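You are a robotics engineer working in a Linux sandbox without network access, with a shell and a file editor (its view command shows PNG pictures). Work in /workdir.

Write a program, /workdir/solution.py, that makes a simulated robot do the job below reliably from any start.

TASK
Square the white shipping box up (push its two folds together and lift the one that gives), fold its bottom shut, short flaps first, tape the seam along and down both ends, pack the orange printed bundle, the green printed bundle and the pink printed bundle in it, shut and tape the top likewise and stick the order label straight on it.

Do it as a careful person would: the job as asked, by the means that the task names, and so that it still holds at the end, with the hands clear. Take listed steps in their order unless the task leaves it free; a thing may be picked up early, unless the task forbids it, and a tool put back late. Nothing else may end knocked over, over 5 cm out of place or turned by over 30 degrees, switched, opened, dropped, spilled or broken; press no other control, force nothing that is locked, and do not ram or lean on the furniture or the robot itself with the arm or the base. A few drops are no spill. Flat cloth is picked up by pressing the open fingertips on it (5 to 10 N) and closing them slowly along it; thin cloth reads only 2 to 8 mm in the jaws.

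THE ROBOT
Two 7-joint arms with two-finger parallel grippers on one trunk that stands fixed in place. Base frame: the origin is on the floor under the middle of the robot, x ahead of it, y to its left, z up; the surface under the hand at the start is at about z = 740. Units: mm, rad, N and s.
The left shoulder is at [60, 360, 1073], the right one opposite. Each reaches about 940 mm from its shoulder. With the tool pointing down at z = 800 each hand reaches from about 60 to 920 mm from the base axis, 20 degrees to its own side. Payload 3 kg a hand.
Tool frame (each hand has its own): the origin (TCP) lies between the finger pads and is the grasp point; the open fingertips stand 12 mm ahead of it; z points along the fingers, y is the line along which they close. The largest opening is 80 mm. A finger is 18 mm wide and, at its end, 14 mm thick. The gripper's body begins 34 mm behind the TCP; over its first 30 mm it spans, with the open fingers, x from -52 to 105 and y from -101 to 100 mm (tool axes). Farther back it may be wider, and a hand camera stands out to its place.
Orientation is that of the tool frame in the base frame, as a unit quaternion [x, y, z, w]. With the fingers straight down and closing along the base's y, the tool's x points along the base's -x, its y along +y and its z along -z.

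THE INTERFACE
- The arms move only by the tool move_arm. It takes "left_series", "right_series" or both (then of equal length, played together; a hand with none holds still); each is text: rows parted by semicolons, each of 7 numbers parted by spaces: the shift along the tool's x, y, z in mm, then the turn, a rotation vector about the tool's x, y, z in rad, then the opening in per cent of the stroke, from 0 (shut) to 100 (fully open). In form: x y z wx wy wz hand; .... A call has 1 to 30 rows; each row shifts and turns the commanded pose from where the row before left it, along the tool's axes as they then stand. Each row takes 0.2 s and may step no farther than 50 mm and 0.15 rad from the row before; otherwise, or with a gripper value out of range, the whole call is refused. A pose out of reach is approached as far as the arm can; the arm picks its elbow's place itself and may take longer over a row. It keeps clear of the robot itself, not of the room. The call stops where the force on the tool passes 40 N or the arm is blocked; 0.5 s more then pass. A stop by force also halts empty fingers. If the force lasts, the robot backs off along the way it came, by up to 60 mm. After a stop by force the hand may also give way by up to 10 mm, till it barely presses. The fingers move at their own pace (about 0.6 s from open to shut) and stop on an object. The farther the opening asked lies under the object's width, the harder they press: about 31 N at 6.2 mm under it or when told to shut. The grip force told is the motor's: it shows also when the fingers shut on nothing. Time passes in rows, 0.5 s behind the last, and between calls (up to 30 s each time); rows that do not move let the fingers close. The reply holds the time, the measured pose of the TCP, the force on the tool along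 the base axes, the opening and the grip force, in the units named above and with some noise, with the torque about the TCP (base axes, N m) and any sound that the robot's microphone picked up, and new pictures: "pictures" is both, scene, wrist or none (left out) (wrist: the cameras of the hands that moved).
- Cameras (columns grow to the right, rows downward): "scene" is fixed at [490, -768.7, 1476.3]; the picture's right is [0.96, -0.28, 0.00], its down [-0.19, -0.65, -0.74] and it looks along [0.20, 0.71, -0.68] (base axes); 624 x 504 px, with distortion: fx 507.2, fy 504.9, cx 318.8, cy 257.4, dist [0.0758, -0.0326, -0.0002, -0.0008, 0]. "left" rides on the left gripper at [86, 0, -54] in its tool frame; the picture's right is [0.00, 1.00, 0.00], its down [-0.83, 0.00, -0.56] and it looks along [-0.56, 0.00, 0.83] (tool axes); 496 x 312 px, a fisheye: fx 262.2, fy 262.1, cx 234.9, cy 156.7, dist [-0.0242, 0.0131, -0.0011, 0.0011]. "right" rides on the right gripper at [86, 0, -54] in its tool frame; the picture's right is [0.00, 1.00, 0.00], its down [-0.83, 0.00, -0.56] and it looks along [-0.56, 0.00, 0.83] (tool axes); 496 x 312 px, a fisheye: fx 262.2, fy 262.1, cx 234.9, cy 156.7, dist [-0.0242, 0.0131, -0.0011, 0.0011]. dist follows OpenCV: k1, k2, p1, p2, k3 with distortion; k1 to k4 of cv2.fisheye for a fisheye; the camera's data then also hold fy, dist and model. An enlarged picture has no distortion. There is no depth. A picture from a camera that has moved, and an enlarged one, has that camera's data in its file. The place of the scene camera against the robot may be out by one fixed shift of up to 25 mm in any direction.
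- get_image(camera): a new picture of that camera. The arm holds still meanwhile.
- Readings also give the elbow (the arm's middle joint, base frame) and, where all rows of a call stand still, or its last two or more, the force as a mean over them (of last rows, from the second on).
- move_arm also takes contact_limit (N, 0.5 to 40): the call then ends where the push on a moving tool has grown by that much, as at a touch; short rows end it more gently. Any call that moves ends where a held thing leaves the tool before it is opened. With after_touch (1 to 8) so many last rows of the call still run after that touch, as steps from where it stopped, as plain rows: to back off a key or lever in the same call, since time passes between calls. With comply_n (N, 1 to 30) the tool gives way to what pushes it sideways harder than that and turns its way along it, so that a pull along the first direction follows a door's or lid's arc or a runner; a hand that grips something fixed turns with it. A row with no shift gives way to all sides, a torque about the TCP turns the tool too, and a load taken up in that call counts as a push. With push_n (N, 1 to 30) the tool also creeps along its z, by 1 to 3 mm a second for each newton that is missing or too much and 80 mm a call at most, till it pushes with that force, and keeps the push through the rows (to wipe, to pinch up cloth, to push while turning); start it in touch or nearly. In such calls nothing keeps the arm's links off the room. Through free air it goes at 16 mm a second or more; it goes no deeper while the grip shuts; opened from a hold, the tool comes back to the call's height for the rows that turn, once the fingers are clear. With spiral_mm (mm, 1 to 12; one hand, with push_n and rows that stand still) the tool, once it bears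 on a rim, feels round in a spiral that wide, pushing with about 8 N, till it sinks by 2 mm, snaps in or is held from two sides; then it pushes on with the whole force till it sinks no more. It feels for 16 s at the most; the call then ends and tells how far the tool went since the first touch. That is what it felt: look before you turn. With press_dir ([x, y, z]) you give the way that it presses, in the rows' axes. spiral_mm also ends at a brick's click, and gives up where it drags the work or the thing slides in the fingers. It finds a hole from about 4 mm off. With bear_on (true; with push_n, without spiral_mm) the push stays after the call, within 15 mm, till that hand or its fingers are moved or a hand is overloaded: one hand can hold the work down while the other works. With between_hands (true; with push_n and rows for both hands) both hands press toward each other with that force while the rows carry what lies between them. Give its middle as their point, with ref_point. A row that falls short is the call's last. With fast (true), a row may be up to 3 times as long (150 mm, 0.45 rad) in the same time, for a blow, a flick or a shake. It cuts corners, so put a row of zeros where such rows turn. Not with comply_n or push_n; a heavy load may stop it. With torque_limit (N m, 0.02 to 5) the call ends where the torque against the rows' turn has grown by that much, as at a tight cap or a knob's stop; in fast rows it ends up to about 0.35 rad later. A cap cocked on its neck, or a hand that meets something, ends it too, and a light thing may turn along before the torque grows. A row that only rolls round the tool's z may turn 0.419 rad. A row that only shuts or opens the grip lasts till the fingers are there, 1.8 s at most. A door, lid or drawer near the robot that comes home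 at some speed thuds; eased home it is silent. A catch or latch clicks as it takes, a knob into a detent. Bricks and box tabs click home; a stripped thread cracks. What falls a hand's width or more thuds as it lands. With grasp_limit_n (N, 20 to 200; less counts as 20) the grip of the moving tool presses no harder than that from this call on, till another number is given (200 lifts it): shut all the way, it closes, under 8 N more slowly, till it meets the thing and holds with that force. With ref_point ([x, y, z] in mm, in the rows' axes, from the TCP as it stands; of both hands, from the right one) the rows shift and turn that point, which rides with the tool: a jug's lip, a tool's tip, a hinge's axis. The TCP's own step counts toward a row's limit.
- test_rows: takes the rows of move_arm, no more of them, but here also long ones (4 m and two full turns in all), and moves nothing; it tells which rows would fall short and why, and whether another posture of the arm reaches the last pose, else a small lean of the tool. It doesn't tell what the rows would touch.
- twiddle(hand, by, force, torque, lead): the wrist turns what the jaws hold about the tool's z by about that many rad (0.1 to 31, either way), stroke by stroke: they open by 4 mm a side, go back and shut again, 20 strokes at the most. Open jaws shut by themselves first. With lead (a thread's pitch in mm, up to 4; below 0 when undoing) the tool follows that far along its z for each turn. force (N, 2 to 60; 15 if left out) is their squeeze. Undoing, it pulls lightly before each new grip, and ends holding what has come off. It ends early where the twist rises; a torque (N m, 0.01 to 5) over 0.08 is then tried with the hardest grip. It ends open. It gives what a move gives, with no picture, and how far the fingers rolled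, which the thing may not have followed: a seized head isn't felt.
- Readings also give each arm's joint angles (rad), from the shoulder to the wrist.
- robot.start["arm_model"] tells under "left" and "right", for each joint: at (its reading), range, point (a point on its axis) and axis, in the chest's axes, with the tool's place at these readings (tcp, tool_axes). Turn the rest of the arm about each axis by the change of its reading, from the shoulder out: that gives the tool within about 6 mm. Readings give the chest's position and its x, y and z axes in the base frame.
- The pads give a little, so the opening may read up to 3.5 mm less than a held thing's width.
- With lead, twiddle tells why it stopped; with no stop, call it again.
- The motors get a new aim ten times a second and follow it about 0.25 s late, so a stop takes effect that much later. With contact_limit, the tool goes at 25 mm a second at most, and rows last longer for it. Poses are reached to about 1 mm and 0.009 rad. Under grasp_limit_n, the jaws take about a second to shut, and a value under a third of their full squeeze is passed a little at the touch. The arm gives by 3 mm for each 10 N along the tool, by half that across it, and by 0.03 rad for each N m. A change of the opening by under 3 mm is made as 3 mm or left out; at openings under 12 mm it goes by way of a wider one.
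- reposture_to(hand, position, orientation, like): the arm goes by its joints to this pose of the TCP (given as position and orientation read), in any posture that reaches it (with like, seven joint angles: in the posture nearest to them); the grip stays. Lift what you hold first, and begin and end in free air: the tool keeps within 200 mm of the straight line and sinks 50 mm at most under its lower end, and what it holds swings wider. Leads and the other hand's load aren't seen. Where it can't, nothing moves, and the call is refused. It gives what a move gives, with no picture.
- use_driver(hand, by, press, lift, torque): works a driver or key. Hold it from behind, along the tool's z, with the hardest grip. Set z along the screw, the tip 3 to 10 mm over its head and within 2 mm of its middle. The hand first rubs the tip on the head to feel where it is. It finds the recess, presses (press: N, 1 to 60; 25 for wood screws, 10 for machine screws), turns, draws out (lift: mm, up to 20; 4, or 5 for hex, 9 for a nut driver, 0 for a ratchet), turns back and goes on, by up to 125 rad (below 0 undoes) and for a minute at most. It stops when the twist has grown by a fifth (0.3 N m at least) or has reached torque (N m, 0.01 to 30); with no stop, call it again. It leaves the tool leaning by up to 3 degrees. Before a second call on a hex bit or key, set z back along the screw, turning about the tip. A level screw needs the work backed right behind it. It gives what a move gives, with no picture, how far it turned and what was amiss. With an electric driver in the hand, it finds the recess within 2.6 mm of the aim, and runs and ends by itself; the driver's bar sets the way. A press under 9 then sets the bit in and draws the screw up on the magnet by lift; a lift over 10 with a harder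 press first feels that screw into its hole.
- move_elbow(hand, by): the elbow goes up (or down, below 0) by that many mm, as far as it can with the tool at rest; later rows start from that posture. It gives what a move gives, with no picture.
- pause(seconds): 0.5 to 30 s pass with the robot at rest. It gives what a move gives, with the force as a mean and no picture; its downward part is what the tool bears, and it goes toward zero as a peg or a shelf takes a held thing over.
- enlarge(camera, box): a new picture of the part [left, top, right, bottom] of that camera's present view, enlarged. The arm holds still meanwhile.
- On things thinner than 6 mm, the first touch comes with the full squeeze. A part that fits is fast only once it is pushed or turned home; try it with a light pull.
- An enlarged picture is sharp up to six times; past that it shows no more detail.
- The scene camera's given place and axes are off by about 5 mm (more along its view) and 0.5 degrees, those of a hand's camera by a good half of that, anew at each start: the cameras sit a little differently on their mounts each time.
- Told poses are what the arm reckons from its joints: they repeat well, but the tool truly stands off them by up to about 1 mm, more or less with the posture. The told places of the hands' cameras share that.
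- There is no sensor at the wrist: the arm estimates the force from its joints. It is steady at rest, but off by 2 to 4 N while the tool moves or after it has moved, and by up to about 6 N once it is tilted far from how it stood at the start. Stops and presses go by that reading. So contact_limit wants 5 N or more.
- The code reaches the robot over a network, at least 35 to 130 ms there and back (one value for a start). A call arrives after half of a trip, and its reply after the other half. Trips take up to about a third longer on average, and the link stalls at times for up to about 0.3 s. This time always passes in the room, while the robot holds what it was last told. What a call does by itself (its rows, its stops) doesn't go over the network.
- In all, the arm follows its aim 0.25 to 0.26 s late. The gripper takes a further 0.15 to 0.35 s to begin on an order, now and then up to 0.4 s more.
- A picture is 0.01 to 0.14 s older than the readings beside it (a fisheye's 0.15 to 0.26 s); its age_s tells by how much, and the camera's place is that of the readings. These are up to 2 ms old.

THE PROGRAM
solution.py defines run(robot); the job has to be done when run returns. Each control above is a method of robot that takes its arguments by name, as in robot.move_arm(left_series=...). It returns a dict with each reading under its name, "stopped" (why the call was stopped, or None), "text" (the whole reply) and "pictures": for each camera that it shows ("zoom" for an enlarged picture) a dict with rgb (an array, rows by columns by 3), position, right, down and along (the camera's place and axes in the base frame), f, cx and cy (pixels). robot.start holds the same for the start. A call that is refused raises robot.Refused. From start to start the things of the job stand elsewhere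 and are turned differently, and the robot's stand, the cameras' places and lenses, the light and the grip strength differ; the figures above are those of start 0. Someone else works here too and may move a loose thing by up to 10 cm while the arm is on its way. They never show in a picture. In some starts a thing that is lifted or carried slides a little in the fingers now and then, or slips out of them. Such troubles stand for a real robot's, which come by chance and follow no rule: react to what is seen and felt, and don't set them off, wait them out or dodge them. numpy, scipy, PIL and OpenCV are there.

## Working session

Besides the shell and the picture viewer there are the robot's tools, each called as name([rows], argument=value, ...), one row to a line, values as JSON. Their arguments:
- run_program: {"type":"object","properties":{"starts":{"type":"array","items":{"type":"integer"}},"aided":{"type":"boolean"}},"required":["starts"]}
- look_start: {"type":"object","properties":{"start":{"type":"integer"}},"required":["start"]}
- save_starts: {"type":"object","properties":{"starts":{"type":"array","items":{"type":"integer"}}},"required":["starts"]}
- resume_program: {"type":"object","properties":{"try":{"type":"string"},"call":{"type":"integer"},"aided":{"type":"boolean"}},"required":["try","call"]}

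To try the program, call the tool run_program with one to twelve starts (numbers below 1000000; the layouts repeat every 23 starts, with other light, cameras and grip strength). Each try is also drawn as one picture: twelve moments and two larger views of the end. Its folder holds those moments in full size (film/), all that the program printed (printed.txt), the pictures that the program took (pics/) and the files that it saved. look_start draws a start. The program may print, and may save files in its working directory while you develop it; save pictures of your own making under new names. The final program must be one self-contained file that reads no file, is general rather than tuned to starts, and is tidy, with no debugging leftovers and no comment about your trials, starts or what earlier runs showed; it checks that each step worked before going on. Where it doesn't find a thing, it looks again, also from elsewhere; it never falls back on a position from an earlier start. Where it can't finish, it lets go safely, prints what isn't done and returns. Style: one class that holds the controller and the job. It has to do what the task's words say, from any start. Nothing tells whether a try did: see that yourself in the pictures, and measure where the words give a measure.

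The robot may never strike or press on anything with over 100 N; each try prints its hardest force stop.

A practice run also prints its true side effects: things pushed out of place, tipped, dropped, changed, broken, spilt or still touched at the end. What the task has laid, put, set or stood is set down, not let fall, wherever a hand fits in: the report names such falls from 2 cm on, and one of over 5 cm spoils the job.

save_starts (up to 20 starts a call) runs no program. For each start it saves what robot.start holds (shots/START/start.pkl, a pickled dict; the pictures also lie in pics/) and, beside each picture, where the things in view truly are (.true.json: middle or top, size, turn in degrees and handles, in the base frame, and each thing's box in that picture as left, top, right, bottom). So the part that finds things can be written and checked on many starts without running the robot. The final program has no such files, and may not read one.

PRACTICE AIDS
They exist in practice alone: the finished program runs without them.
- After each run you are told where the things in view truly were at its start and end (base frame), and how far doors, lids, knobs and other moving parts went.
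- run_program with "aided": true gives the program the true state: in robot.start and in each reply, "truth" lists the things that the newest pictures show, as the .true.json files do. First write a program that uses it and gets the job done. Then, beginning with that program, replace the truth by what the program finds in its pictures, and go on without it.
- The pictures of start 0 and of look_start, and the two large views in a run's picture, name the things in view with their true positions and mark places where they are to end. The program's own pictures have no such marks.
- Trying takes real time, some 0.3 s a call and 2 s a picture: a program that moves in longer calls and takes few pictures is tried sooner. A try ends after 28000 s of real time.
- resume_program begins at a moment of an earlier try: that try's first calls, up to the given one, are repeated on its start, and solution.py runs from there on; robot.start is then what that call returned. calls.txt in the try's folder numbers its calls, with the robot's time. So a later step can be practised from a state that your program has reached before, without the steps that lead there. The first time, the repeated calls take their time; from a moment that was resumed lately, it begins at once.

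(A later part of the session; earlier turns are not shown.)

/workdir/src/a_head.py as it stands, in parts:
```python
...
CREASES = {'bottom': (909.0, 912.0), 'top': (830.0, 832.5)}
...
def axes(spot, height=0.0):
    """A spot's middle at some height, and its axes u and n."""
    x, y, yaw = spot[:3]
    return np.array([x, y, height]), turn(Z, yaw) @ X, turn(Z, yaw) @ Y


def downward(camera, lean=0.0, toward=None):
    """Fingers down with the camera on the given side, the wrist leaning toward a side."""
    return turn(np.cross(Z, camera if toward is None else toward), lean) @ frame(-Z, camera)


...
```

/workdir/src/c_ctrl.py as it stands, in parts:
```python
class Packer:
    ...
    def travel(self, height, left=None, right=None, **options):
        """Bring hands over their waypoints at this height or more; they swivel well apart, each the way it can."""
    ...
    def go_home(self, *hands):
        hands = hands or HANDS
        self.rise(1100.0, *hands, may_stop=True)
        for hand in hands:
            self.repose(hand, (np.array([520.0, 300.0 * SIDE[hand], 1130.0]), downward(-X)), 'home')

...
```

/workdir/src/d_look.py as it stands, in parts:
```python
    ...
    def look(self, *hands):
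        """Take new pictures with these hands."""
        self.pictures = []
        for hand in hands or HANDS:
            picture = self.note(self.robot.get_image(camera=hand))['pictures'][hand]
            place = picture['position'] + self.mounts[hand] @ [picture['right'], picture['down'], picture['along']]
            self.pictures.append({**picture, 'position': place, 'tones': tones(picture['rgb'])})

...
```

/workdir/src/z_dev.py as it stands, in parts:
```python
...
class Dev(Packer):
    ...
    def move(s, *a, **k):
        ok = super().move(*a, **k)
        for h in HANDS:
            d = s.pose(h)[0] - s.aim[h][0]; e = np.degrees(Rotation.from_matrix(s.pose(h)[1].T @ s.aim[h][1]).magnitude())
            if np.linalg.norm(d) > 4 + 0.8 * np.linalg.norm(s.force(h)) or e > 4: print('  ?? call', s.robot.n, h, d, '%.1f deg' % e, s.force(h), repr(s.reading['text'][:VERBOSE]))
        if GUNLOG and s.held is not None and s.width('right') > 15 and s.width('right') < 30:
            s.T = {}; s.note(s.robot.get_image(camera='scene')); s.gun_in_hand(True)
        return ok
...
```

```bash
cd /workdir; cat src/y_aids.py src/z_dev.py dev/mk.py dev/steps.py dev/ed.py dev/dry.py
```

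```text
    def look(s, *hands):
        s.T = {}; super().look(*hands); s.k += 1; s.qs = []
        import sys; tag = sys._getframe(1).f_code.co_name.replace('look_at_', '')
        pickle.dump(dict(pictures={h: {k: v for k, v in p.items() if k != 'tones'} for h, p in zip(hands or HANDS, s.pictures)}, truth=s.T, held=s.held, things=s.things,
                         reading={k: v for k, v in s.reading.items() if k not in ('pictures', 'arm_model')}, box=s.box), open('v%02d_%s.pkl' % (s.k, tag), 'wb'))
    def find(s, *a, **k):
        r = super().find(*a, **k); s.qs.append('%.2f' % r[2]); return r
    def true_corner(s):
        for n, k in (('left wall', 1), ('right wall', 1), ('back wall', -1)):
            t = s.T.get('white shipping box ' + n)
            if t: return t['now'] if k > 0 else 180 - t['now']
    def err(s, name):
        t = s.T.get({'gun': 'red tape gun', 'label': 'order label'}.get(name, name + ' printed bundle'))
        if not t: return s.things[name].round()
        e = s.things[name] - [*(t['handles'][0] if name == 'gun' else t['centre'])[:2], t['yaw'] + 90 * (name == 'label')]; e[2] = (e[2] + 90) % 180 - 90
        return 'e%s' % e.round().astype(int)
    def search(s, *names):
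        try: super().search(*names)
        finally: print('   search v%d' % s.k, *s.qs, *[s.err(n) for n in names if n in s.things])
    def look_at(s, name, *a):
        g = s.things[name].copy()
        try: super().look_at(name, *a)
        finally: print('   %s v%d' % (name, s.k), *s.qs, s.err(name), 'MOVED %s' % (s.things[name] - g) if np.abs(s.things[name] - g)[:2].max() > 12 else '')
    def look_at_box(s, *states):
        g = s.box.copy()
        try: super().look_at_box(*states)
        finally: print('   %s v%d' % (s.state, s.k), *s.qs, s.box, 'd%s' % (s.box - g).round().astype(int), 'c%.0f' % (s.corner or 0), s.true_corner() if s.state in ('sleeve', 'upturned', 'half shut') else '', brief(s.T.values()) if s.state in ('half shut', 'spread') and 0 else '')
    def look_at_held_gun(s, end):
        s.move(right=s.with_gun(end, 150, 45), step=15., swing=5., settle=1); s.T = {}; s.note(s.robot.get_image(camera='scene')); s.gun_in_hand(True)
    last = np.zeros(6)
    def gun_in_hand(s, changes=False):
        t = s.T.get('red tape gun')
        if t:
            p, R = s.pose('right'); Q = s.held[1].T @ R.T; now = np.r_[Q @ (np.array(t['handles'][0]) - p) + GUN_GRIP, Q @ (np.array(t['centre']) - p) + GUN_GRIP - [93, 18, 0]]
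            if not changes or np.abs(now - s.last).max() > 2.5: s.last = now; print('   gun in hand #%d t%.0f' % (s.robot.n, s.reading['time']), now.round().astype(int), 'g%.0f' % s.reading['right_gripper_force'], s.reading['right_ft_torque'], s.force('right'), p.astype(int))
    def look_at_held_bundle(s, hand, colour):
        h = s.held
        try: super().look_at_held_bundle(hand, colour)
        finally:
            p, R = s.pose(hand); t = s.T.get(colour + ' printed bundle')
            if t: print(' true slip', h[1].T @ (R.T @ (np.array(t['centre']) - p) - h[0]), t['tilt'])
    def look_at_held_label(s):
        s.look('right')
    def look_at_label(s):
        t = s.T.get('order label'); c, u, n = axes(s.box)
        if t: print('   label at', round((t['centre'] - c) @ u), round((t['centre'] - c) @ n), t['centre'][2], t['yaw'] + 90 - s.box[2], t['tilt'])
    def look_into_box(s, colour):
        c, u, n = axes(s.box)
        print('    ', [(t['name'][0], round((t['centre'] - c) @ u), round((t['centre'] - c) @ n), t['centre'][2], round(t['yaw'] - s.box[2]), t['tilt']) for t in s.T.values() if 'bundle' in t['name'] and np.linalg.norm((t['centre'] - c)[:2]) < 150])
import pickle, os, inspect
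VERBOSE = 0
np.set_printoptions(precision=1, suppress=True, linewidth=200)
class Proxy:
    def __init__(s, robot, n): s.r, s.n, s.Refused, s.start = robot, n, robot.Refused, robot.start
    def __getattr__(s, name):
        f = getattr(s.r, name)
        def g(**k):
            s.n += 1
            return f(**k)
        return g
def brief(truth):
    o = []
    for t in truth:
        n = t['name']
        if n == 'white shipping box': o.insert(0, 'BOX%s y%.0f t%.0f' % ([int(v) for v in t['centre']], t['yaw'], t['tilt']))
        elif 'now' in t: o.append(''.join(w[0] for w in n.split()[3:]).replace('bw', 'Bw') + '=%.0f' % t['now'])
    return ' '.join(sorted(o))
class Dev(Packer):
    k = 0; T = {}; margin = {}
    def note(s, reply):
        r = super().note(reply)
        if 'truth' in reply: s.T = {**s.T, **{t['name']: t for t in reply['truth']}}; s.seen = reply['truth']
        lo, hi = np.array([-2.86,-1.73,-2.86,0.1,-2.86,-0.58,-3.65]), np.array([2.86,1.73,2.86,3.04,2.86,3.12,2.08])
        for h in HANDS:
            if h + '_joint angles' in reply:
                q = np.array(reply[h + '_joint angles']); m = np.minimum(q - lo, hi - q)
                if m.min() < s.margin.get(h, (9,))[0]: s.margin[h] = (round(float(m.min()), 2), 'j%d' % (m.argmin() + 1), s.robot.n)
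        if reply.get('stopped') and 'changed' not in reply['stopped'] or 'out of reach' in reply['text']: print('  !! call', s.robot.n, reply.get('stopped'), [t[:200] for t in reply['text'].split('\n') if 'out of reach' in t])
        with open('log.txt', 'a') as f: f.write('%d t%.0f %s %s | %s\n' % (s.robot.n, s.reading['time'], [x.function for x in inspect.stack()[1:6] if x.function not in ('move', 'both', 'note')][0], ' | '.join(' '.join(('%s f%s w%.0f j%s' % (s.pose(h)[0].round().astype(int), s.force(h), s.width(h), np.array(s.reading[h + '_joint angles']))).split()) for h in HANDS), reply.get('heard') or ''))
        if 'thud' in str(reply.get('heard')): print('  !! thud at', s.robot.n)
        return r
    def move(s, *a, **k):
        ok = super().move(*a, **k)
        for h in HANDS:
            d = s.pose(h)[0] - s.aim[h][0]; e = np.degrees(Rotation.from_matrix(s.pose(h)[1].T @ s.aim[h][1]).magnitude())
            if np.linalg.norm(d) > 4 + 0.8 * np.linalg.norm(s.force(h)) or e > 4: print('  ?? call', s.robot.n, h, d, '%.1f deg' % e, s.force(h), repr(s.reading['text'][:VERBOSE]))
        if GUNLOG and s.held is not None and s.width('right') > 15 and s.width('right') < 30:
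            s.T = {}; s.note(s.robot.get_image(camera='scene')); s.gun_in_hand(True)
        return ok
    def log(s, *a): print('', *['%.2f' % v if isinstance(v, (float, np.floating)) else getattr(getattr(v, 'func', v), '__name__', v) for v in a], end=';')
    def show(s, tag):
        o = [tag, '#%d' % s.robot.n, 't=%.0f' % s.reading['time']]
        for h in HANDS: o.append('%s%s f%s w%.0f' % (h[0].upper(), np.round(s.pose(h)[0]).astype(int), s.force(h), s.width(h)) + ' j%.1f,%.1f,%.1f' % tuple(s.reading[h + '_joint angles'][4:]))
        print(' '.join(' '.join(o).split()), s.heard[-30:])
    def trace(s, tag, pic=None):
        if TRACE or pic: s.show(tag)
        if TRACE > 1 if pic is None else pic:
            rep = s.note(s.robot.get_image(camera='scene')); s.k += 1
            cv2.imwrite('s%02d_%s.png' % (s.k, tag), rep['pictures']['scene']['rgb'][:, :, ::-1])
            if 'truth' in rep: print('     ', brief(rep['truth']))
#AIDS
def run(robot):
    first, n = 0, 0
    if RESUME:
        n, d = pickle.load(open('/workdir/runs/%s/at_%s.pkl' % RESUME, 'rb')); first = [a for a, *_ in STEPS].index(RESUME[1])
    p = Dev(Proxy(robot, n))
    if RESUME:
        p.__dict__.update(d); p.reading.update(robot.start)
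        for h in HANDS:
            if np.linalg.norm(p.pose(h)[0] - p.aim[h][0]) > 3 + 0.45 * np.linalg.norm(p.force(h)): print('resync', h); p.aim[h] = p.pose(h)
    for name, fn in STEPS[first:]:
        pickle.dump((p.robot.n, {k: v for k, v in p.__dict__.items() if k not in ('robot', 'pictures', 'put_down')}), open('at_%s.pkl' % name, 'wb'))
        print('==', name, p.robot.n, *['%s%s' % (h[0], m) for h, m in p.margin.items() if m[0] < 0.1]); p.margin = {}
        if name == STOP: return
        try: fn(p)
        except (RuntimeError, robot.Refused) as e:
            import traceback
            print('FAILED', e, [(f.name, f.lineno) for f in traceback.extract_tb(e.__traceback__)][1:]); p.trace('failed', True); print([p.reading[h + '_joint angles'] for h in HANDS]); return
    print('== end', p.robot.n, p.margin)
import sys, glob, pickle
# usage: mk.py [stop=..] [resume=try:step] [trace=0/1] [aids=0/1]
o = dict(a.split('=') for a in sys.argv[1:])
src = ''.join(open(f).read() for f in sorted(glob.glob('/workdir/src/[a-x]_*.py')))
res = tuple(o['resume'].split(':')) if 'resume' in o else None
dev = open('/workdir/src/z_dev.py').read().replace('#AIDS', open('/workdir/src/y_aids.py').read() + open('/workdir/src/y_exp.py').read())
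src += '\nRESUME = %r\nSTOP = %r\nTRACE = %s\nGUNLOG = %s\n' % (res, o.get('stop'), o.get('trace', '0'), o.get('gunlog', '0')) + open('/workdir/dev/steps.py').read() + dev
open('/workdir/solution.py', 'w').write(src); compile(src, 'solution.py', 'exec')
if res: print('resume', res[0], 'call', pickle.load(open('/workdir/runs/%s/at_%s.pkl' % res, 'rb'))[0])
NAMES = 'survey open tip short carry long tape1 flip splay orange green pink top tape2 label'.split()
STEPS = [(name, lambda s, i=i: s.steps()[i][1]()) for i, name in enumerate(NAMES)]
def sub(f, a, b, n=1):
    f='/workdir/src/'+{'a':'a_head.py','b':'b_vision.py','c':'c_ctrl.py','d':'d_look.py','e':'e_job.py','y':'y_aids.py','z':'z_dev.py'}.get(f,f)
    s=open(f).read(); assert s.count(a)>=1, (f,a); assert n==0 or s.count(a)==1, ('many',f,a); open(f,'w').write(s.replace(a,b))
def cut(f, a, b, new):
    f='/workdir/src/'+{'a':'a_head.py','b':'b_vision.py','c':'c_ctrl.py','d':'d_look.py','e':'e_job.py','y':'y_aids.py','z':'z_dev.py'}.get(f,f)
    s=open(f).read(); assert s.count(a)==1,(a,s.count(a)); i=s.index(a); j=s.index(b,i+1) if b else len(s); open(f,'w').write(s[:i]+new+s[j:])
from lib import *
exec(open('steps.py').read())
L=pickle.load(open('layouts.pkl','rb'))
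class Dry(Packer):
    def __init__(s,l):
        class R: start={**{h+'_position':[520,300*SIDE[h],1130] for h in HANDS},**{h+'_orientation':[0,1,0,0] for h in HANDS}}
        super().__init__(R); s.l=l; s.worst={}; s.things={k:v.copy() for k,v in l['things'].items()}; s.f=0; s.g=[]
    def pose(s,h): return s.aim[h] if hasattr(s,'aim') else super().pose(h)
    def force(s,h): s.f+=3; return np.array([0,0,s.f])
    def trace(s,*a): pass
    log=trace
    def wait(s,t): pass
    def calibrate(s,h): pass
    def search(s,*a): pass
    def look(s,*a): pass
    def find(s,model,spot,*a,**k):
        if model is table_model: return [s.l['edge']],0,1
        if model is flat_model and s.box is None: return s.l['box'].copy(),0,1
        return np.array(spot,float), 65. if model is sleeve_model else 90., 1.
    def look_at_held_gun(s,*a): pass
    look_at_held_bundle=sees_packed=look_at_held_label=look_at_label=look_into_box=look_at_held_gun
    def holds(s,*a): return True
    def width(s,h): return 3
    def sees_box(s,st,o): s.look_at_box(st); return True
    def sees_packed(s,c): return True
    def roller_along(s): return 75
    def grasp_for(s,c,b):
        r=super().grasp_for(c,b); g=r[2]
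        if b is s.box: s.g.append('%s%s l%.0f o%.0f w%.0f'%(c[0],r[1][0],np.degrees(np.arccos(-g[1][2,2])),abs((r[3][1].T@(r[3][0]-TIP*Z))[0]),hand_clearance(g,{'box':b})))
        return r
    def feel_wall(s,end,along,up,lean): return along
    def check(s,h,w):
        k=(sys._getframe(2).f_code.co_name,sys._getframe(3).f_code.co_name,sys._getframe(4).f_code.co_name); k=next((x for x in k if x not in ('move','both','travel','rise','hover','peer','grip')),k[-1])
        st=np.degrees(Rotation.from_matrix(reaching(h,*w[:2])[1].T@w[1]).magnitude())
        if st>s.worst.get((k,h[0]),2.5): s.worst[k,h[0]]=round(st)
    def repose(s,h,w,p): s.check(h,w); s.aim[h]=(np.array(w[0],float),w[1])
    def move(s,left=None,right=None,**k):
        s.heard+='rip snap'
        for h,way in zip(HANDS,(left,right)):
            if way is None: continue
            for w in way if isinstance(way,list) else [way]:
                s.aim[h]=tuple(o if n is None else np.array(n,float) for o,n in zip(s.aim[h],w)); s.check(h,s.aim[h])
        return True
_p=print
def print(*a):
    if not str(a[0]).startswith('  '): _p(*a)
for i,l in L.items():
    if i in (6,9,13,14,15): continue
    p=Dry(l)
    for n,f in STEPS: f(p)
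    print(i,p.box.round(),'|'.join(p.g),*['%s:%s%d'%(k,h,v) for (k,h),v in p.worst.items()], (p.things['gun']-l['things']['gun'])[:2].round())
```

```bash
cd /workdir; cat runs/067_start10/printed.txt | tail -20; tail -22 runs/067_start10/log.txt | cut -c1-260; echo; grep -n "tape\|feel" runs/070_start5/log.txt | cut -c1-260 | tail -30
```

```text
   flat v6 0.80 [606.6  20.  -90.6] d[ 1  0 -1] c0  
   sleeve v7 0.79 0.29 [606.  12. -91.] d[ -1 -23   0] c51 51.7 
== tip 41
  !! call 47 stopped in row 14 (left hand): the force on the tool passed its limit at 41 N (the readings are from after the stop); the commanded pose is now the measured one []
 
  RETRY stand_up stopped in row 14 (left hand): the force on the tool passed its limit at 41 N (the readings are from after the stop); the commanded pose is now the measured one;   sleeve v8 0.09 0.83 [607.3  27.5 -89.5] d[ 1 16  1] c62 63.8 
   upturned v9 0.60 0.31 [626.6  -5.5 -89.7] d[1 4 0] c91 90.3 
== short 69
   half shut v10 0.80 0.43 [626.6  -4.8 -89.7] d[0 1 0] c0 89.5 
== carry 77
   half shut v11 0.87 [657.5 -21.2 -11. ] d[ 2 -1  0] c0 89.7 
== long 90
 held flaps 0.69 [ 0.5 -4.1 -0.1];== tape1 101
   gun v13 1.00 e[-2  0  0] 
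   gun v14 1.00 e[-3  0  0] 
   gun in hand #119 t346 [4 0 0 4 0 0] g38 [-0.12, 0.35, -0.02] [ 1.9 -0.4 -4.3] [ 784 -148 1148]
 far wall -0.62 -6; top 9.00; near wall -3.62;FAILED the tape is not cut [('<lambda>', 1364), ('tape', 1104)]
failed #169 t=409 L[682 37 929] f[ 1.2 -1.4 14.1] w16 j0.5,0.8,-1.7 R[ 453 19 1035] f[-10.5 1.5 7.3] w22 j2.2,0.8,0.2
      BOX[644, -101, 866] y-11 t90 Bw=90 bbf=91 btf=1 fbf=90 ftf=1 lbf=94 lw=90 rbf=95 rtf=-0
[[0.037, 0.628, 0.396, 1.672, 0.508, 0.84, -1.749], [0.267, -0.094, 0.363, 2.529, 2.224, 0.846, 0.152]]

15:292 t775 start_tape [590 -23 848] f[-3.5 1.1 14.9] w48 j[ 0.6 0.6 0.1 1.9 -0.2 0.5 0.5] | [ 896 -111 968] f[-0.2 -0.5 -3.3] w22 j[-0. 1.2 0.3 0.8 1.2 1. 1.3] | 
16:293 t776 start_tape [590 -23 848] f[-2.9 0.7 14.2] w48 j[ 0.6 0.6 0.1 1.9 -0.2 0.5 0.5] | [ 886 -108 967] f[-0.6 -1.1 -3.1] w22 j[-0. 1.1 0.3 0.9 1.2 1. 1.3] | 
17:294 t777 feel_wall [590 -23 848] f[-2.9 0.8 14.3] w48 j[ 0.6 0.6 0.1 1.9 -0.2 0.5 0.5] | [ 881 -106 967] f[ 0. -0.4 -3.6] w22 j[-0. 1.1 0.3 1. 1.2 1. 1.2] | 
18:295 t779 feel_wall [590 -23 848] f[-3.1 0.7 14.4] w48 j[ 0.6 0.6 0.1 1.9 -0.2 0.5 0.5] | [ 877 -106 968] f[ 1.9 -1.3 -3.3] w22 j[-0. 1.1 0.3 1. 1.2 1. 1.2] | 
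19:296 t780 start_tape [590 -23 848] f[-3.2 1. 14.4] w48 j[ 0.6 0.6 0.1 1.9 -0.2 0.5 0.5] | [ 871 -105 968] f[ 3.2 -2. -3.4] w22 j[-0. 1. 0.3 1.1 1.3 1. 1.2] | rip
20:297 t783 start_tape [590 -23 848] f[-3.2 0.6 14.5] w48 j[ 0.6 0.6 0.1 1.9 -0.2 0.5 0.5] | [ 874 -105 1005] f[ 0.6 -0.1 -3.1] w22 j[-0. 1. 0.3 1.1 1.2 1. 1.2] | rip, rip
21:298 t789 start_tape [590 -23 848] f[-2.7 0.6 14.3] w48 j[ 0.6 0.6 0.1 1.9 -0.2 0.5 0.5] | [ 836 -94 1027] f[-0.4 -0.6 -3.6] w22 j[-0.1 0.8 0.4 1.3 1.3 0.9 1.1] | rip
22:299 t790 start_tape [590 -23 848] f[-2.9 0.6 14.2] w48 j[ 0.6 0.6 0.1 1.9 -0.2 0.5 0.5] | [ 836 -94 1025] f[-0.4 -0.7 -3.2] w22 j[-0.1 0.8 0.4 1.3 1.3 0.9 1.1] | 
23:300 t791 start_tape [590 -23 848] f[-2.6 0.6 14.3] w48 j[ 0.6 0.6 0.1 1.9 -0.2 0.5 0.5] | [ 836 -94 1024] f[-0.3 0. -2.8] w22 j[-0.1 0.8 0.4 1.3 1.3 0.9 1.1] | 
24:301 t793 start_tape [590 -23 848] f[-2.6 0.6 14.1] w48 j[ 0.6 0.6 0.1 1.9 -0.2 0.5 0.5] | [ 836 -94 1022] f[-0.4 -0.3 -1.2] w22 j[-0.1 0.8 0.4 1.3 1.3 0.9 1.1] | 
25:302 t794 start_tape [590 -23 848] f[-2.3 0.4 13.9] w48 j[ 0.6 0.6 0.1 1.9 -0.2 0.5 0.5] | [ 836 -94 1022] f[ 0.4 -0.9 2.4] w22 j[-0.1 0.8 0.4 1.3 1.3 0.9 1.1] | 
26:303 t795 start_tape [590 -23 848] f[-2.4 0.3 14. ] w48 j[ 0.6 0.6 0.1 1.9 -0.2 0.5 0.5] | [ 836 -94 1022] f[ 0.8 -1.1 5.1] w22 j[-0.1 0.8 0.4 1.3 1.3 0.9 1.1] | 
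27:304 t796 tape [590 -23 848] f[-2.9 0.4 14.2] w48 j[ 0.6 0.6 0.1 1.9 -0.2 0.5 0.5] | [ 818 -88 1017] f[-0.2 -1.3 5. ] w22 j[-0.1 0.8 0.4 1.4 1.3 0.9 1.2] | rip
28:305 t802 hold_taped_part [727 5 878] f[-1. -0.6 -1.8] w16 j[-0.1 1. 0.7 1.3 0.1 0.9 -1.6] | [ 818 -88 1017] f[-0.8 -0.1 5.9] w22 j[-0.1 0.8 0.4 1.4 1.3 0.9 1.2] | 
29:306 t804 hold_taped_part [726 4 849] f[-7.4 1.2 15.5] w16 j[-0.1 1. 0.6 1.3 0.1 0.9 -1.6] | [ 818 -88 1017] f[-0.7 -0.4 4.9] w22 j[-0.1 0.8 0.4 1.4 1.3 0.9 1.2] | 
30:307 t810 tape [726 4 849] f[-6.6 0.6 14.8] w16 j[-0.1 1. 0.6 1.3 0.1 0.9 -1.6] | [ 592 -25 1021] f[ 1.4 -1.4 7.4] w22 j[-0.1 0.2 0.5 2.2 2. 0.8 0.2] | rip, rip, rip, rip, rip
31:308 t814 tape [726 4 849] f[-6.7 0.8 15.4] w16 j[-0.1 1. 0.6 1.3 0.1 0.9 -1.6] | [464 12 989] f[-2.2 -0.4 -0.4] w22 j[ 0. 0. 0.6 2.5 2.5 0.9 -0.5] | rip, rip
32:309 t819 tape [726 4 849] f[-6.8 0.8 15.6] w16 j[-0.1 1. 0.6 1.3 0.1 0.9 -1.6] | [434 20 957] f[-0.5 -1. -2.7] w22 j[ 0. 0.1 0.6 2.6 2.6 1. -0.8] | 
33:310 t821 feel_wall [726 4 849] f[-6.7 0.8 15.4] w16 j[-0.1 1. 0.6 1.3 0.1 0.9 -1.6] | [437 19 957] f[-1.9 -0.8 -3.3] w22 j[ 0. 0.1 0.6 2.6 2.6 1. -0.8] | 
34:311 t822 feel_wall [726 4 849] f[-6.8 0.8 15.6] w16 j[-0.1 1. 0.6 1.3 0.1 0.9 -1.6] | [439 18 957] f[-2.3 -0.3 -4. ] w22 j[ 0. 0.1 0.6 2.6 2.6 1. -0.8] | 
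35:312 t823 feel_wall [726 4 849] f[-6.2 0.7 15.4] w16 j[-0.1 1. 0.6 1.3 0.1 0.9 -1.6] | [440 18 956] f[-3.1 -0.1 -3.4] w22 j[ 0. 0.1 0.6 2.6 2.6 1. -0.7] | 
36:313 t826 tape [727 4 849] f[-5.2 0. 14.9] w16 j[-0.1 1. 0.6 1.3 0.1 0.9 -1.6] | [442 18 909] f[-4.1 0.8 -2.6] w22 j[ 0. 0.3 0.6 2.6 2.6 1. -0.9] | rip, rip, snap, rip
37:314 t828 tape [727 4 849] f[-5.1 0.2 15. ] w16 j[-0.1 1. 0.6 1.3 0.1 0.9 -1.6] | [457 13 922] f[-2.9 -0.4 -4.1] w22 j[ 0. 0.2 0.6 2.5 2.6 1. -0.7] | rip
38:315 t830 tape [727 4 849] f[-5.3 0.2 15. ] w16 j[-0.1 1. 0.6 1.3 0.1 0.9 -1.6] | [469 10 931] f[-3.3 0.4 -4. ] w22 j[-0. 0.2 0.6 2.5 2.5 0.9 -0.6] | snap
39:316 t833 tape [727 4 849] f[-4.6 -0.3 14.4] w16 j[-0.1 1. 0.6 1.3 0.1 0.9 -1.6] | [419 24 930] f[-0.2 -1.8 -4.7] w22 j[ 0. 0.2 0.6 2.6 2.6 1. -0.6] | 
43:320 t844 tape [ 520 300 1130] f[ 0.2 -1.2 -0.9] w16 j[ 0. -0.3 0.1 2.2 0. 1.2 0.1] | [ 585 -23 1084] f[-1.3 0.7 -3.8] w22 j[-0.1 0.1 0.5 2.2 1.9 0.8 0.5] | tail: cannot open 'runs/067_start10/log.txt' for reading: No such file or directory
```

```bash
cd /workdir; grep -H "^down\|^cut\|cut at" runs/0[3-7]*/printed.txt | grep -v "^runs/0[0-9]*_start[0-9]*/printed.txt:down.*R\[ *[0-9]* *-*[0-9]* 7[0-9][0-9]\]" | sed -e 's/L\[.*R\[/R[/' | cut -c1-220 | tail -50; ls runs/070_start5
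```

```text
runs/033_start0/printed.txt:down-20 roller u-148.5 n9.3 w-7.7 F u-24.9 n-2.0 z17.0 L [ 5.9 -3.1 20.5]  
runs/033_start0/printed.txt:down-40 roller u-150.0 n9.2 w-27.7 F u-29.7 n-2.8 z15.0 L [ 9.8 -3.6 19.5]  
runs/033_start0/printed.txt:down-58 roller u-150.2 n9.3 w-46.8 F u-30.7 n-2.1 z13.5 L [10.9 -3.9 19.2]  
runs/033_start0/printed.txt:down t=394 R[ 374 17 1004] f[-29.6 8.5 13.5] w28 e13
runs/034_start0/printed.txt:down-25 roller u-150.0 n1.7 w-28.2 F u-5.0 n-1.9 z-8.5 L [-6.5  2.  23.6]  
runs/034_start0/printed.txt:down-40 roller u-149.5 n1.1 w-42.7 F u-5.0 n-1.2 z-8.2 L [-6.4  1.9 23.4]  
runs/034_start0/printed.txt:down-58 roller u-149.7 n2.2 w-61.3 F u-5.8 n-1.9 z-8.3 L [-6.5  1.9 23.9]  
runs/034_start0/printed.txt:down t=398 R[381 11 998] f[-6.1 0.2 -8.3] w22 e2
runs/039_start0/printed.txt:down t=509 R[ 624 -176 807] f[ -5.4 -12.9 1.5] w60 e5
runs/048_start0/printed.txt:down #29 t=75 R[ 701 -234 890] f[ 1.9 -2.2 2.6] w0
runs/049_start0/printed.txt:down #26 t=73 R[ 607 -198 884] f[1.5 0.1 0.6] w0
runs/050_start0/printed.txt:down #27 t=75 R[ 606 -198 884] f[1. 0.5 0.9] w0
runs/054_start0/printed.txt:down #134 t=384 R[403 40 987] f[-6.4 -0.1 -6.9] w22
runs/054_start0/printed.txt:   cut at 40
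runs/060_start0/printed.txt:down #301 t=814 R[409 52 908] f[-6. -0.2 -8.6] w22
runs/060_start0/printed.txt:   cut at 40
runs/061_start2/printed.txt:down #26 t=81 R[ 606 -208 884] f[0.3 0.6 0.7] w0
runs/061_start2/printed.txt:down #129 t=395 R[401 38 982] f[-2.6 1.5 -4.6] w22
runs/061_start2/printed.txt:   cut at 40
runs/061_start3/printed.txt:down #26 t=76 R[ 606 -254 887] f[-0.3 -3.7 6.3] w0
runs/062_start0/printed.txt:   cut at 40
runs/063_start0/printed.txt:down #135 t=341 R[404 38 985] f[-6.1 -0.1 -8.8] w22 j2.8,1.0,-0.8
runs/063_start0/printed.txt:   cut at 40
runs/067_start16/printed.txt: far wall 0.93 -6; top 10.50; near wall -0.05; cut at 40;   bottom shut v14 0.92 [687.4 -80.6 -16.5] d[0 2 0] c914  
runs/067_start3/printed.txt: far wall 0.70 0; top 12.00; near wall -1.87; cut at 40;   bottom shut v14 0.85 [658.9  38.5  -7. ] d[1 2 0] c914  
runs/067_start5/printed.txt: cut at 40;   bottom shut v13 0.92 [696.5 -64.9 -15.3] d[2 1 0] c914  
runs/069_start5/printed.txt:cut45 #310 t=824 R[458 14 924] f[-3.5 -0.1 -3.6] w22 j2.5,0.7,-1.0 snap, rip
runs/069_start5/printed.txt: cut at 45;  !! call 316 None ['right hand out of reach, approached as far as the arm can: row 9 (row 9: joint 5, 6 at its end (1 is at the shoulder); short by 14.0 mm and 0.017 rad)']
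runs/070_start5/printed.txt: far wall -2.26 -2; top 7.50; near wall 2.04; cut at 40;   top shut v29 0.97 [698.6 -54.3 -16.1] d[1 2 0] c834  
at_label.pkl
at_tape2.pkl
calls.txt
film
film.png
log.txt
pics
printed.txt
solution.py
v27_look_at.pkl
v28_grip_gun.pkl
v29_box.pkl
v30_look_at.pkl
v31_held_label.pkl
v32_box.pkl
```

```bash
cd /workdir; cat > src/y_exp.py <<'EOF'
    def look_at_ends(s, end):
        c, u, n = axes(s.box, CREASES[end][1])
        s.go_home()
        s.travel(CREASES[end][1] + 110, left=(c - 190 * u + 10 * n, downward(-u)), settle=1)
        s.move(left=(c - 200 * u + 10 * n + 50 * Z, downward(-u)), settle=2)
        s.look('left'); s.go_home('left')
        s.travel(CREASES[end][1] + 110, right=(c + 215 * u - 30 * n, downward(-n, 22, -u)), settle=1)
        s.move(right=(c + 215 * u - 30 * n + 50 * Z, downward(-n, 22, -u)), settle=2)
        s.look('right'); s.go_home('right')
    def stick_label(s): s.look_at_ends('top')
EOF
python3 dev/mk.py resume=070_start5:label; cat dev/pk.py
```

```text
import sys, pickle, cv2, numpy as np, glob
# usage: pk.py out cols pkl...
ims=[]
for f in sys.argv[3:]:
    f,*hs=f.split(':')
    for g in sorted(glob.glob(f)):
        d=pickle.load(open(g,'rb'))
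        for h,c in d['pictures'].items():
            if hs and h not in hs: continue
            im=np.ascontiguousarray(c['rgb'][:,:,::-1]); cv2.putText(im,g.split('/')[-2][:3]+' '+g.split('/')[-1][:-4]+' '+h,(3,13),0,0.45,(0,255,255),1); ims.append(im)
k=int(sys.argv[2]); ims+=[np.zeros_like(ims[0])]*(-len(ims)%k)
cv2.imwrite(sys.argv[1],np.vstack([np.hstack(ims[i:i+k]) for i in range(0,len(ims),k)]))Traceback (most recent call last):
  File "/workdir/dev/mk.py", line 8, in <module>
    open('/workdir/solution.py', 'w').write(src); compile(src, 'solution.py', 'exec')
                                                  ~~~~~~~^^^^^^^^^^^^^^^^^^^^^^^^^^^^
  File "solution.py", line 1479
    print('    ', [(t['name'][0], round((t['centre'] - c) @ u), round((t['centre'] - c) @ n), t['centre'][2], round(t['yaw'] - s.box[2]), t['tilt']) for t in s.T.values() if 'bundle' in t['name'] and np.linalg.norm((t['centre'] - c)[:2]) < 150])    def look_at_ends(s, end):
                                                                                                                                                                                                                                                         ^^^
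SyntaxError: invalid syntax
```

resume_program(try="070_start5", call=330, aided=true)

```text
start 5: the program crashed; ended at 867 s after 0 calls; force stops 2, the hardest at 54 N; side effects: none; picture: runs/071_start5/film.png
truly, at the start (base frame, mm): white shipping box middle [680.0, 23.0, 742.0], turned -74.0 degrees; orange printed bundle middle [897.0, 216.0, 754.0], turned 180.0 degrees; white shipping box inside top [642.0, 12.0, 823.0], turned -74.0 degrees; green printed bundle middle [805.0, 300.0, 754.0], turned 4.0 degrees; pink printed bundle middle [834.0, 398.0, 754.0], turned 165.0 degrees; order label middle [875.0, -541.0, 815.0], turned -110.0 degrees; white shipping box back bottom flap middle [641.0, -154.0, 751.0], turned to 0.0 degrees (shut 90.0, open 0.0); white shipping box front bottom flap middle [597.0, 0.0, 742.0], turned to 0.0 degrees (shut 90.0, open 0.0); white shipping box back wall middle [724.0, -130.0, 751.0], turned to 178.0 degrees (shut 90.0, open 0.0); white shipping box left wall middle [664.0, 76.0, 748.0], turned to 2.0 degrees (shut 90.0, open 0.0); white shipping box left bottom flap middle [585.0, 54.0, 748.0], turned to 0.0 degrees (shut 90.0, open 0.0); white shipping box left top flap middle [744.0, 99.0, 748.0], turned to 0.0 degrees (shut 90.0, open 0.0); white shipping box front top flap middle [763.0, 47.0, 742.0], turned to 0.0 degrees (shut 90.0, open 0.0); white shipping box back top flap middle [807.0, -106.0, 751.0], turned to 0.0 degrees (shut 90.0, open 0.0); red tape gun middle [773.0, -357.0, 769.0], turned 2.0 degrees
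truly, at the end (base frame, mm): white shipping box middle [663.0, -61.0, 787.0], turned 127.0 degrees; green printed bundle middle [732.0, -2.0, 761.0], turned 128.0 degrees; pink printed bundle middle [695.0, -32.0, 761.0], turned -53.0 degrees; order label middle [875.0, -541.0, 815.0], turned -110.0 degrees; white shipping box back top flap middle [776.0, 25.0, 867.0], turned to 32.2 degrees (shut 90.0, open 0.0); white shipping box front top flap middle [680.0, -48.0, 868.0], turned to 31.5 degrees (shut 90.0, open 0.0); white shipping box right top flap middle [670.0, 65.0, 833.0], turned to 85.2 degrees (shut 90.0, open 0.0); white shipping box left top flap middle [787.0, -88.0, 833.0], turned to 85.1 degrees (shut 90.0, open 0.0); white shipping box back wall middle [793.0, 39.0, 787.0], turned to 90.1 degrees (shut 90.0, open 0.0); white shipping box right wall middle [645.0, 97.0, 787.0], turned to 89.9 degrees (shut 90.0, open 0.0); white shipping box left wall middle [812.0, -120.0, 787.0], turned to 89.9 degrees (shut 90.0, open 0.0); white shipping box left bottom flap middle [787.0, -88.0, 745.0], turned to 89.7 degrees (shut 90.0, open 0.0); red tape gun middle [743.0, -367.0, 769.0], turned 27.0 degrees; box leaflet middle [1044.0, -62.0, 873.0], turned -89.0 degrees
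truly, parts that move: white shipping box back bottom flap turns from 90 (shut) to 0 (open) degrees: 0 at the start, 0 to 0 on the way, 0 at the end; white shipping box front bottom flap turns from 90 (shut) to 0 (open) degrees: 0 at the start, 0 to 0 on the way, 0 at the end; white shipping box back wall turns from 90 (shut) to 0 (open) degrees: 178 at the start, 90.1 to 178 on the way, 90.1 at the end; white shipping box left wall turns from 90 (shut) to 0 (open) degrees: 2 at the start, 2 to 89.9 on the way, 89.9 at the end; white shipping box left bottom flap turns from 90 (shut) to 0 (open) degrees: 0 at the start, 0 to 89.7 on the way, 89.7 at the end; white shipping box left top flap turns from 90 (shut) to 0 (open) degrees: 0 at the start, 0 to 90 on the way, 85.1 at the end; white shipping box front top flap turns from 90 (shut) to 0 (open) degrees: 0 at the start, 0 to 90.3 on the way, 31.5 at the end; white shipping box back top flap turns from 90 (shut) to 0 (open) degrees: 0 at the start, 0 to 90.3 on the way, 32.2 at the end
Traceback (most recent call last):
  File "solution.py", line 1479
    print('    ', [(t['name'][0], round((t['centre'] - c) @ u), round((t['centre'] - c) @ n), t['centre'][2], round(t['yaw'] - s.box[2]), t['tilt']) for t in s.T.values() if 'bundle' in t['name'] and np.linalg.norm((t['centre'] - c)[:2]) < 150])    def look_at_ends(s, end):
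                                                                                                                                                                                                                                                         ^^^
SyntaxError: invalid syntax
```

View /workdir/runs/071_start5/film.png

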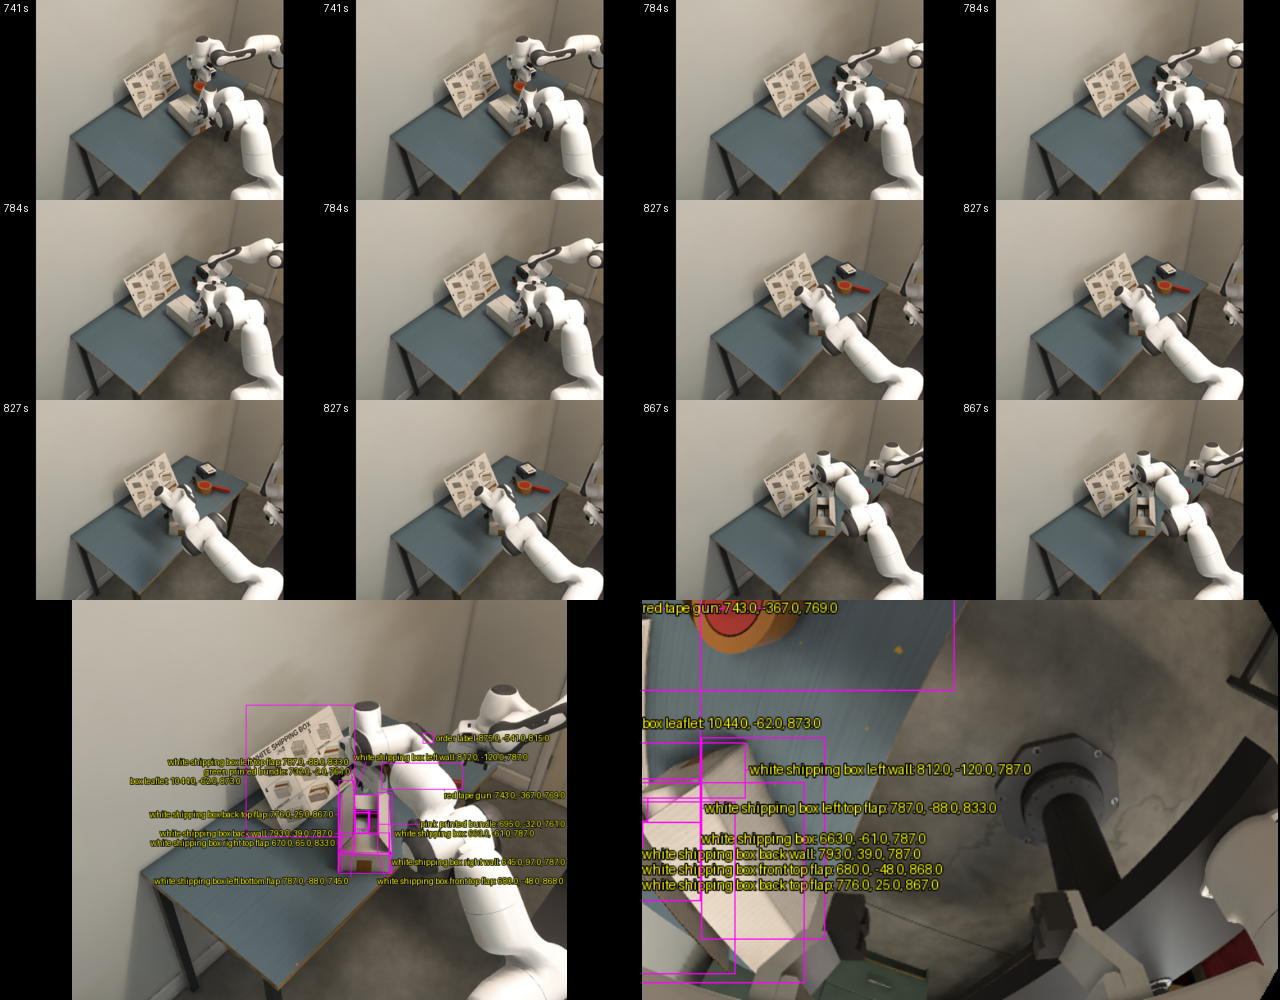

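```bash
cd /workdir; wc -l runs/07[01]_start5/calls.txt; diff <(cut -c1-60 runs/070_start5/calls.txt) <(cut -c1-60 runs/071_start5/calls.txt) | head -20; sed -n '1,3p;245,255p' runs/071_start5/calls.txt | cut -c1-200
```

```text
  361 runs/070_start5/calls.txt
  330 runs/071_start5/calls.txt
  691 total
279,361c279,330
< 279 745.8 s reposture_to
< 280 746.6 s move_arm
< 281 748.6 s move_arm
< 282 748.7 s get_image
< 283 750.6 s move_arm
< 284 751.8 s move_arm
< 285 751.9 s get_image
< 286 754.7 s move_arm
< 287 756.7 s move_arm
< 288 763.4 s move_arm
< 289 770.0 s move_arm
< 290 772.8 s move_arm
< 291 772.8 s get_image
< 292 775.0 s move_arm
< 293 776.0 s move_arm
< 294 777.4 s move_arm
< 295 778.8 s move_arm
< 296 780.4 s move_arm
< 297 783.2 s move_arm
1 0.1 s get_image
2 0.2 s get_image
3 1.4 s move_arm
245 595.0 s move_arm
246 597.6 s move_arm
247 602.0 s move_arm
248 602.1 s get_image
249 602.2 s get_image
250 607.0 s move_arm
251 608.0 s move_arm
252 610.2 s move_arm
253 617.2 s move_arm
254 647.8 s pause
255 651.3 s move_arm
```

```bash
cd /workdir; paste <(sed -n 275,300p runs/070_start5/calls.txt) <(sed -n 275,300p runs/071_start5/calls.txt) <(sed -n 275,300p runs/069_start5/calls.txt) | cut -c1-200; head -8 runs/070_start5/log.txt | cut -c1-200
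```

```text
275 739.7 s move_arm	275 739.7 s move_arm	275 739.7 s move_arm
276 741.4 s move_arm	276 741.4 s move_arm	276 741.4 s move_arm
277 741.5 s get_image	277 741.5 s get_image	277 741.5 s get_image
278 742.7 s move_arm	278 742.7 s move_arm	278 745.4 s move_arm
279 745.8 s reposture_to	279 746.1 s reposture_to	279 745.5 s get_image
280 746.6 s move_arm	280 746.9 s move_arm	280 747.2 s move_arm
281 748.6 s move_arm	281 748.9 s move_arm	281 748.4 s move_arm
282 748.7 s get_image	282 749.0 s get_image	282 748.5 s get_image
283 750.6 s move_arm	283 750.8 s move_arm	283 751.3 s move_arm
284 751.8 s move_arm	284 752.0 s move_arm	284 753.3 s move_arm
285 751.9 s get_image	285 752.1 s get_image	285 759.9 s move_arm
286 754.7 s move_arm	286 754.9 s move_arm	286 766.4 s move_arm
287 756.7 s move_arm	287 756.9 s move_arm	287 769.2 s move_arm
288 763.4 s move_arm	288 759.5 s move_arm	288 769.3 s get_image
289 770.0 s move_arm	289 766.1 s move_arm	289 771.7 s move_arm
290 772.8 s move_arm	290 768.9 s move_arm	290 772.7 s move_arm
291 772.8 s get_image	291 769.0 s get_image	291 774.0 s move_arm
292 775.0 s move_arm	292 770.0 s move_arm	292 775.4 s move_arm
293 776.0 s move_arm	293 771.0 s move_arm	293 777.0 s move_arm
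294 777.4 s move_arm	294 772.4 s move_arm	294 779.8 s move_arm
295 778.8 s move_arm	295 773.8 s move_arm	295 785.6 s move_arm
296 780.4 s move_arm	296 775.4 s move_arm	296 786.8 s move_arm
297 783.2 s move_arm	297 778.2 s move_arm	297 788.0 s move_arm
298 789.0 s move_arm	298 784.0 s move_arm	298 789.2 s move_arm
299 790.2 s move_arm	299 785.2 s move_arm	299 790.4 s move_arm
300 791.4 s move_arm	300 786.4 s move_arm	300 791.5 s move_arm
278 t743 rise [589 -23 848] f[-5.6 3.1 15.1] w48 j[ 0.6 0.6 0.1 1.9 -0.2 0.5 0.5] | [ 724 -153 1102] f[0.1 1.4 0.1] w0 j[-0.5 1. 1.5 1.3 -1. 1.7 -0.5] | 
279 t746 repose [589 -23 848] f[-2.7 0.8 13.3] w48 j[ 0.6 0.6 0.1 1.9 -0.2 0.5 0.5] | [ 520 -300 1130] f[0.8 1.3 0.8] w0 j[ 0.1 -0.3 0.1 2.2 0. 1.2 0.1] | 
280 t747 fetch_gun [589 -23 848] f[-3.4 0.9 14.2] w48 j[ 0.6 0.6 0.1 1.9 -0.2 0.5 0.5] | [ 520 -300 1130] f[0.1 1. 0.8] w0 j[ 0.1 -0.3 0.1 2.2 0. 1.2 0.1] | 
281 t749 travel [589 -23 848] f[-3.5 1. 14.2] w48 j[ 0.6 0.6 0.1 1.9 -0.2 0.5 0.5] | [ 682 -379 1030] f[-0.8 0. 0.2] w0 j[-0. 0.3 -0. 1.8 0. 1. -0. ] | 
282 t749 look [589 -23 848] f[-3.5 1. 14.2] w48 j[ 0.6 0.6 0.1 1.9 -0.2 0.5 0.5] | [ 682 -379 1030] f[-0.8 0. 0.2] w0 j[-0. 0.3 -0. 1.8 0. 1. -0. ] | 
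283 t751 travel [589 -23 848] f[-2.8 1. 13.7] w48 j[ 0.6 0.6 0.1 1.9 -0.2 0.5 0.5] | [ 741 -376 901] f[-1. 1.3 0. ] w56 j[-0. 0.5 0. 1.9 0. 0.5 -0.1] | 
284 t752 grip_gun [589 -23 848] f[-3. 0.8 13.9] w48 j[ 0.6 0.6 0.1 1.9 -0.2 0.5 0.5] | [ 741 -377 818] f[-0.8 0.1 -0.1] w56 j[-0. 0.7 0. 1.9 0. 0.3 -0.1] | 
285 t752 look [589 -23 848] f[-3. 0.8 13.9] w48 j[ 0.6 0.6 0.1 1.9 -0.2 0.5 0.5] | [ 741 -377 818] f[-0.8 0.1 -0.1] w56 j[-0. 0.7 0. 1.9 0. 0.3 -0.1] | 
```

```bash
cd /workdir; python3 dev/pk.py /tmp/a.png 3 runs/070_start5/v28* runs/070_start5/v30* runs/070_start5/v31* runs/070_start5/v32* runs/069_start5/v25*:left; cat dev/lib.py | head -70
```

```text
import glob, pickle, json, time, sys
src=''.join(open(f).read() for f in sorted(glob.glob('/workdir/src/[a-x]_*.py')))
exec(compile(src,'src','exec'))
np.set_printoptions(precision=2, suppress=True, linewidth=200)
def shot(i):
    s=pickle.load(open(f'/workdir/shots/{i}/start.pkl','rb')); T={}
    for cam in ('scene','left','right'):
        j=json.load(open(f'/workdir/shots/{i}/pics/000_{cam}.true.json'))
        for t in (j if isinstance(j,list) else j['things']): T[t['name']]=t
    return s,T
def ortho(c, spot, z, hu, hn, k=2., tone=None):
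    o,u,n=axes(spot,z)
    a=np.arange(-hu,hu,1/k); b=np.arange(hn,-hn,-1/k)
    P=o+a[None,:,None]*u+b[:,None,None]*n
    x,y=project(c,P)
    return cv2.remap(c['rgb'] if tone is None else c['tones'][tone],x.astype(np.float32),y.astype(np.float32),cv2.INTER_CUBIC)
def load(f): return pickle.load(open(sorted(glob.glob('/workdir/runs/'+f))[0],'rb'))
def ticks(im,k=2.):
    im=np.ascontiguousarray(im[:,:,::-1]); h,w=im.shape[:2]
    for a in range(-300,301,10):
        L=12 if a%50==0 else 5
        cv2.line(im,(int(w/2+a*k),0),(int(w/2+a*k),L),(0,255,255),1); cv2.line(im,(0,int(h/2+a*k)),(L,int(h/2+a*k)),(0,255,255),1)
    cv2.drawMarker(im,(w//2,h//2),(0,255,255),cv2.MARKER_CROSS,8)
    return im
def mont(ims,k,out='/workdir/pics/m.png'):
    H=max(i.shape[0] for i in ims); W=max(i.shape[1] for i in ims)
    ims=[np.pad(i,((0,H-i.shape[0]+2),(0,W-i.shape[1]+2),(0,0))) for i in ims]; ims+=[np.zeros_like(ims[0])]*(-len(ims)%k)
    cv2.imwrite(out,np.vstack([np.hstack(ims[i:i+k]) for i in range(0,len(ims),k)]))
def prep(c, off=None):
    c=dict(c); c['tones']=tones(c['rgb']); c['position']=np.array(c['position'],float)
    if off is not None: c['position']=c['position']+np.array([c['right'],c['down'],c['along']]).T@off
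    return c
def calib(c, p, R, w):
    c=prep(c); yaw=bearing(-R[:,0])
    pose,q=fit([c],lambda _:pads_model(w),[p[0],p[1],yaw,p[2],0],[10,10,0,10,0],2.0)
    d=p-pose[[0,1,3]]
    return np.array([c['right'],c['down'],c['along']])@d,q
def calibs(s):
    return {h:calib(s['pictures'][h],np.array(s[h+'_position']),Rotation.from_quat(s[h+'_orientation']).as_matrix(),s[h+'_width']) for h in HANDS}
def draw(c,model,pose,k=1):
    im=cv2.resize(np.ascontiguousarray(c['rgb'][:,:,::-1]),None,fx=k,fy=k,interpolation=cv2.INTER_CUBIC)
    for _,P,_ in model:
        x,y=project(c,P@turn(Z,pose[2]).T+[pose[0],pose[1],pose[3]])
        for a,b in zip(x,y): cv2.circle(im,(int((a+.5)*k),int((b+.5)*k)),1,(0,255,255),-1)
    return im
def truths(T):
    o={}
    for c in COLOURS:
        t=T.get(c+' printed bundle')
        if t: o[c]=np.array([*t['centre'][:2],t['yaw']])
    t=T.get('red tape gun')
    if t: o['gun']=np.array([*t['handles'][0][:2],t['yaw']])
    t=T.get('order label')
    if t: o['label']=np.array([*t['centre'][:2],t['yaw']+90])
    t=T.get('white shipping box inside')
    if t: c, u, n = axes([*t['top'][:2], t['yaw']]); o['flat']=np.array([*(c + 80 * u + 40 * n)[:2], t['yaw']])
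    return o
def builder(k): return {'gun':gun_model,'label':label_model,'flat':flat_model}.get(k, lambda _:bundle_model(k,768.,0))
def err(p,t): e=p[:3]-t[:3]; e[2]=(e[2]+90)%180-90; return e
_C={}
def cal(i):
    if i not in _C: _C[i]=calibs(shot(i)[0])
    return _C[i]
```

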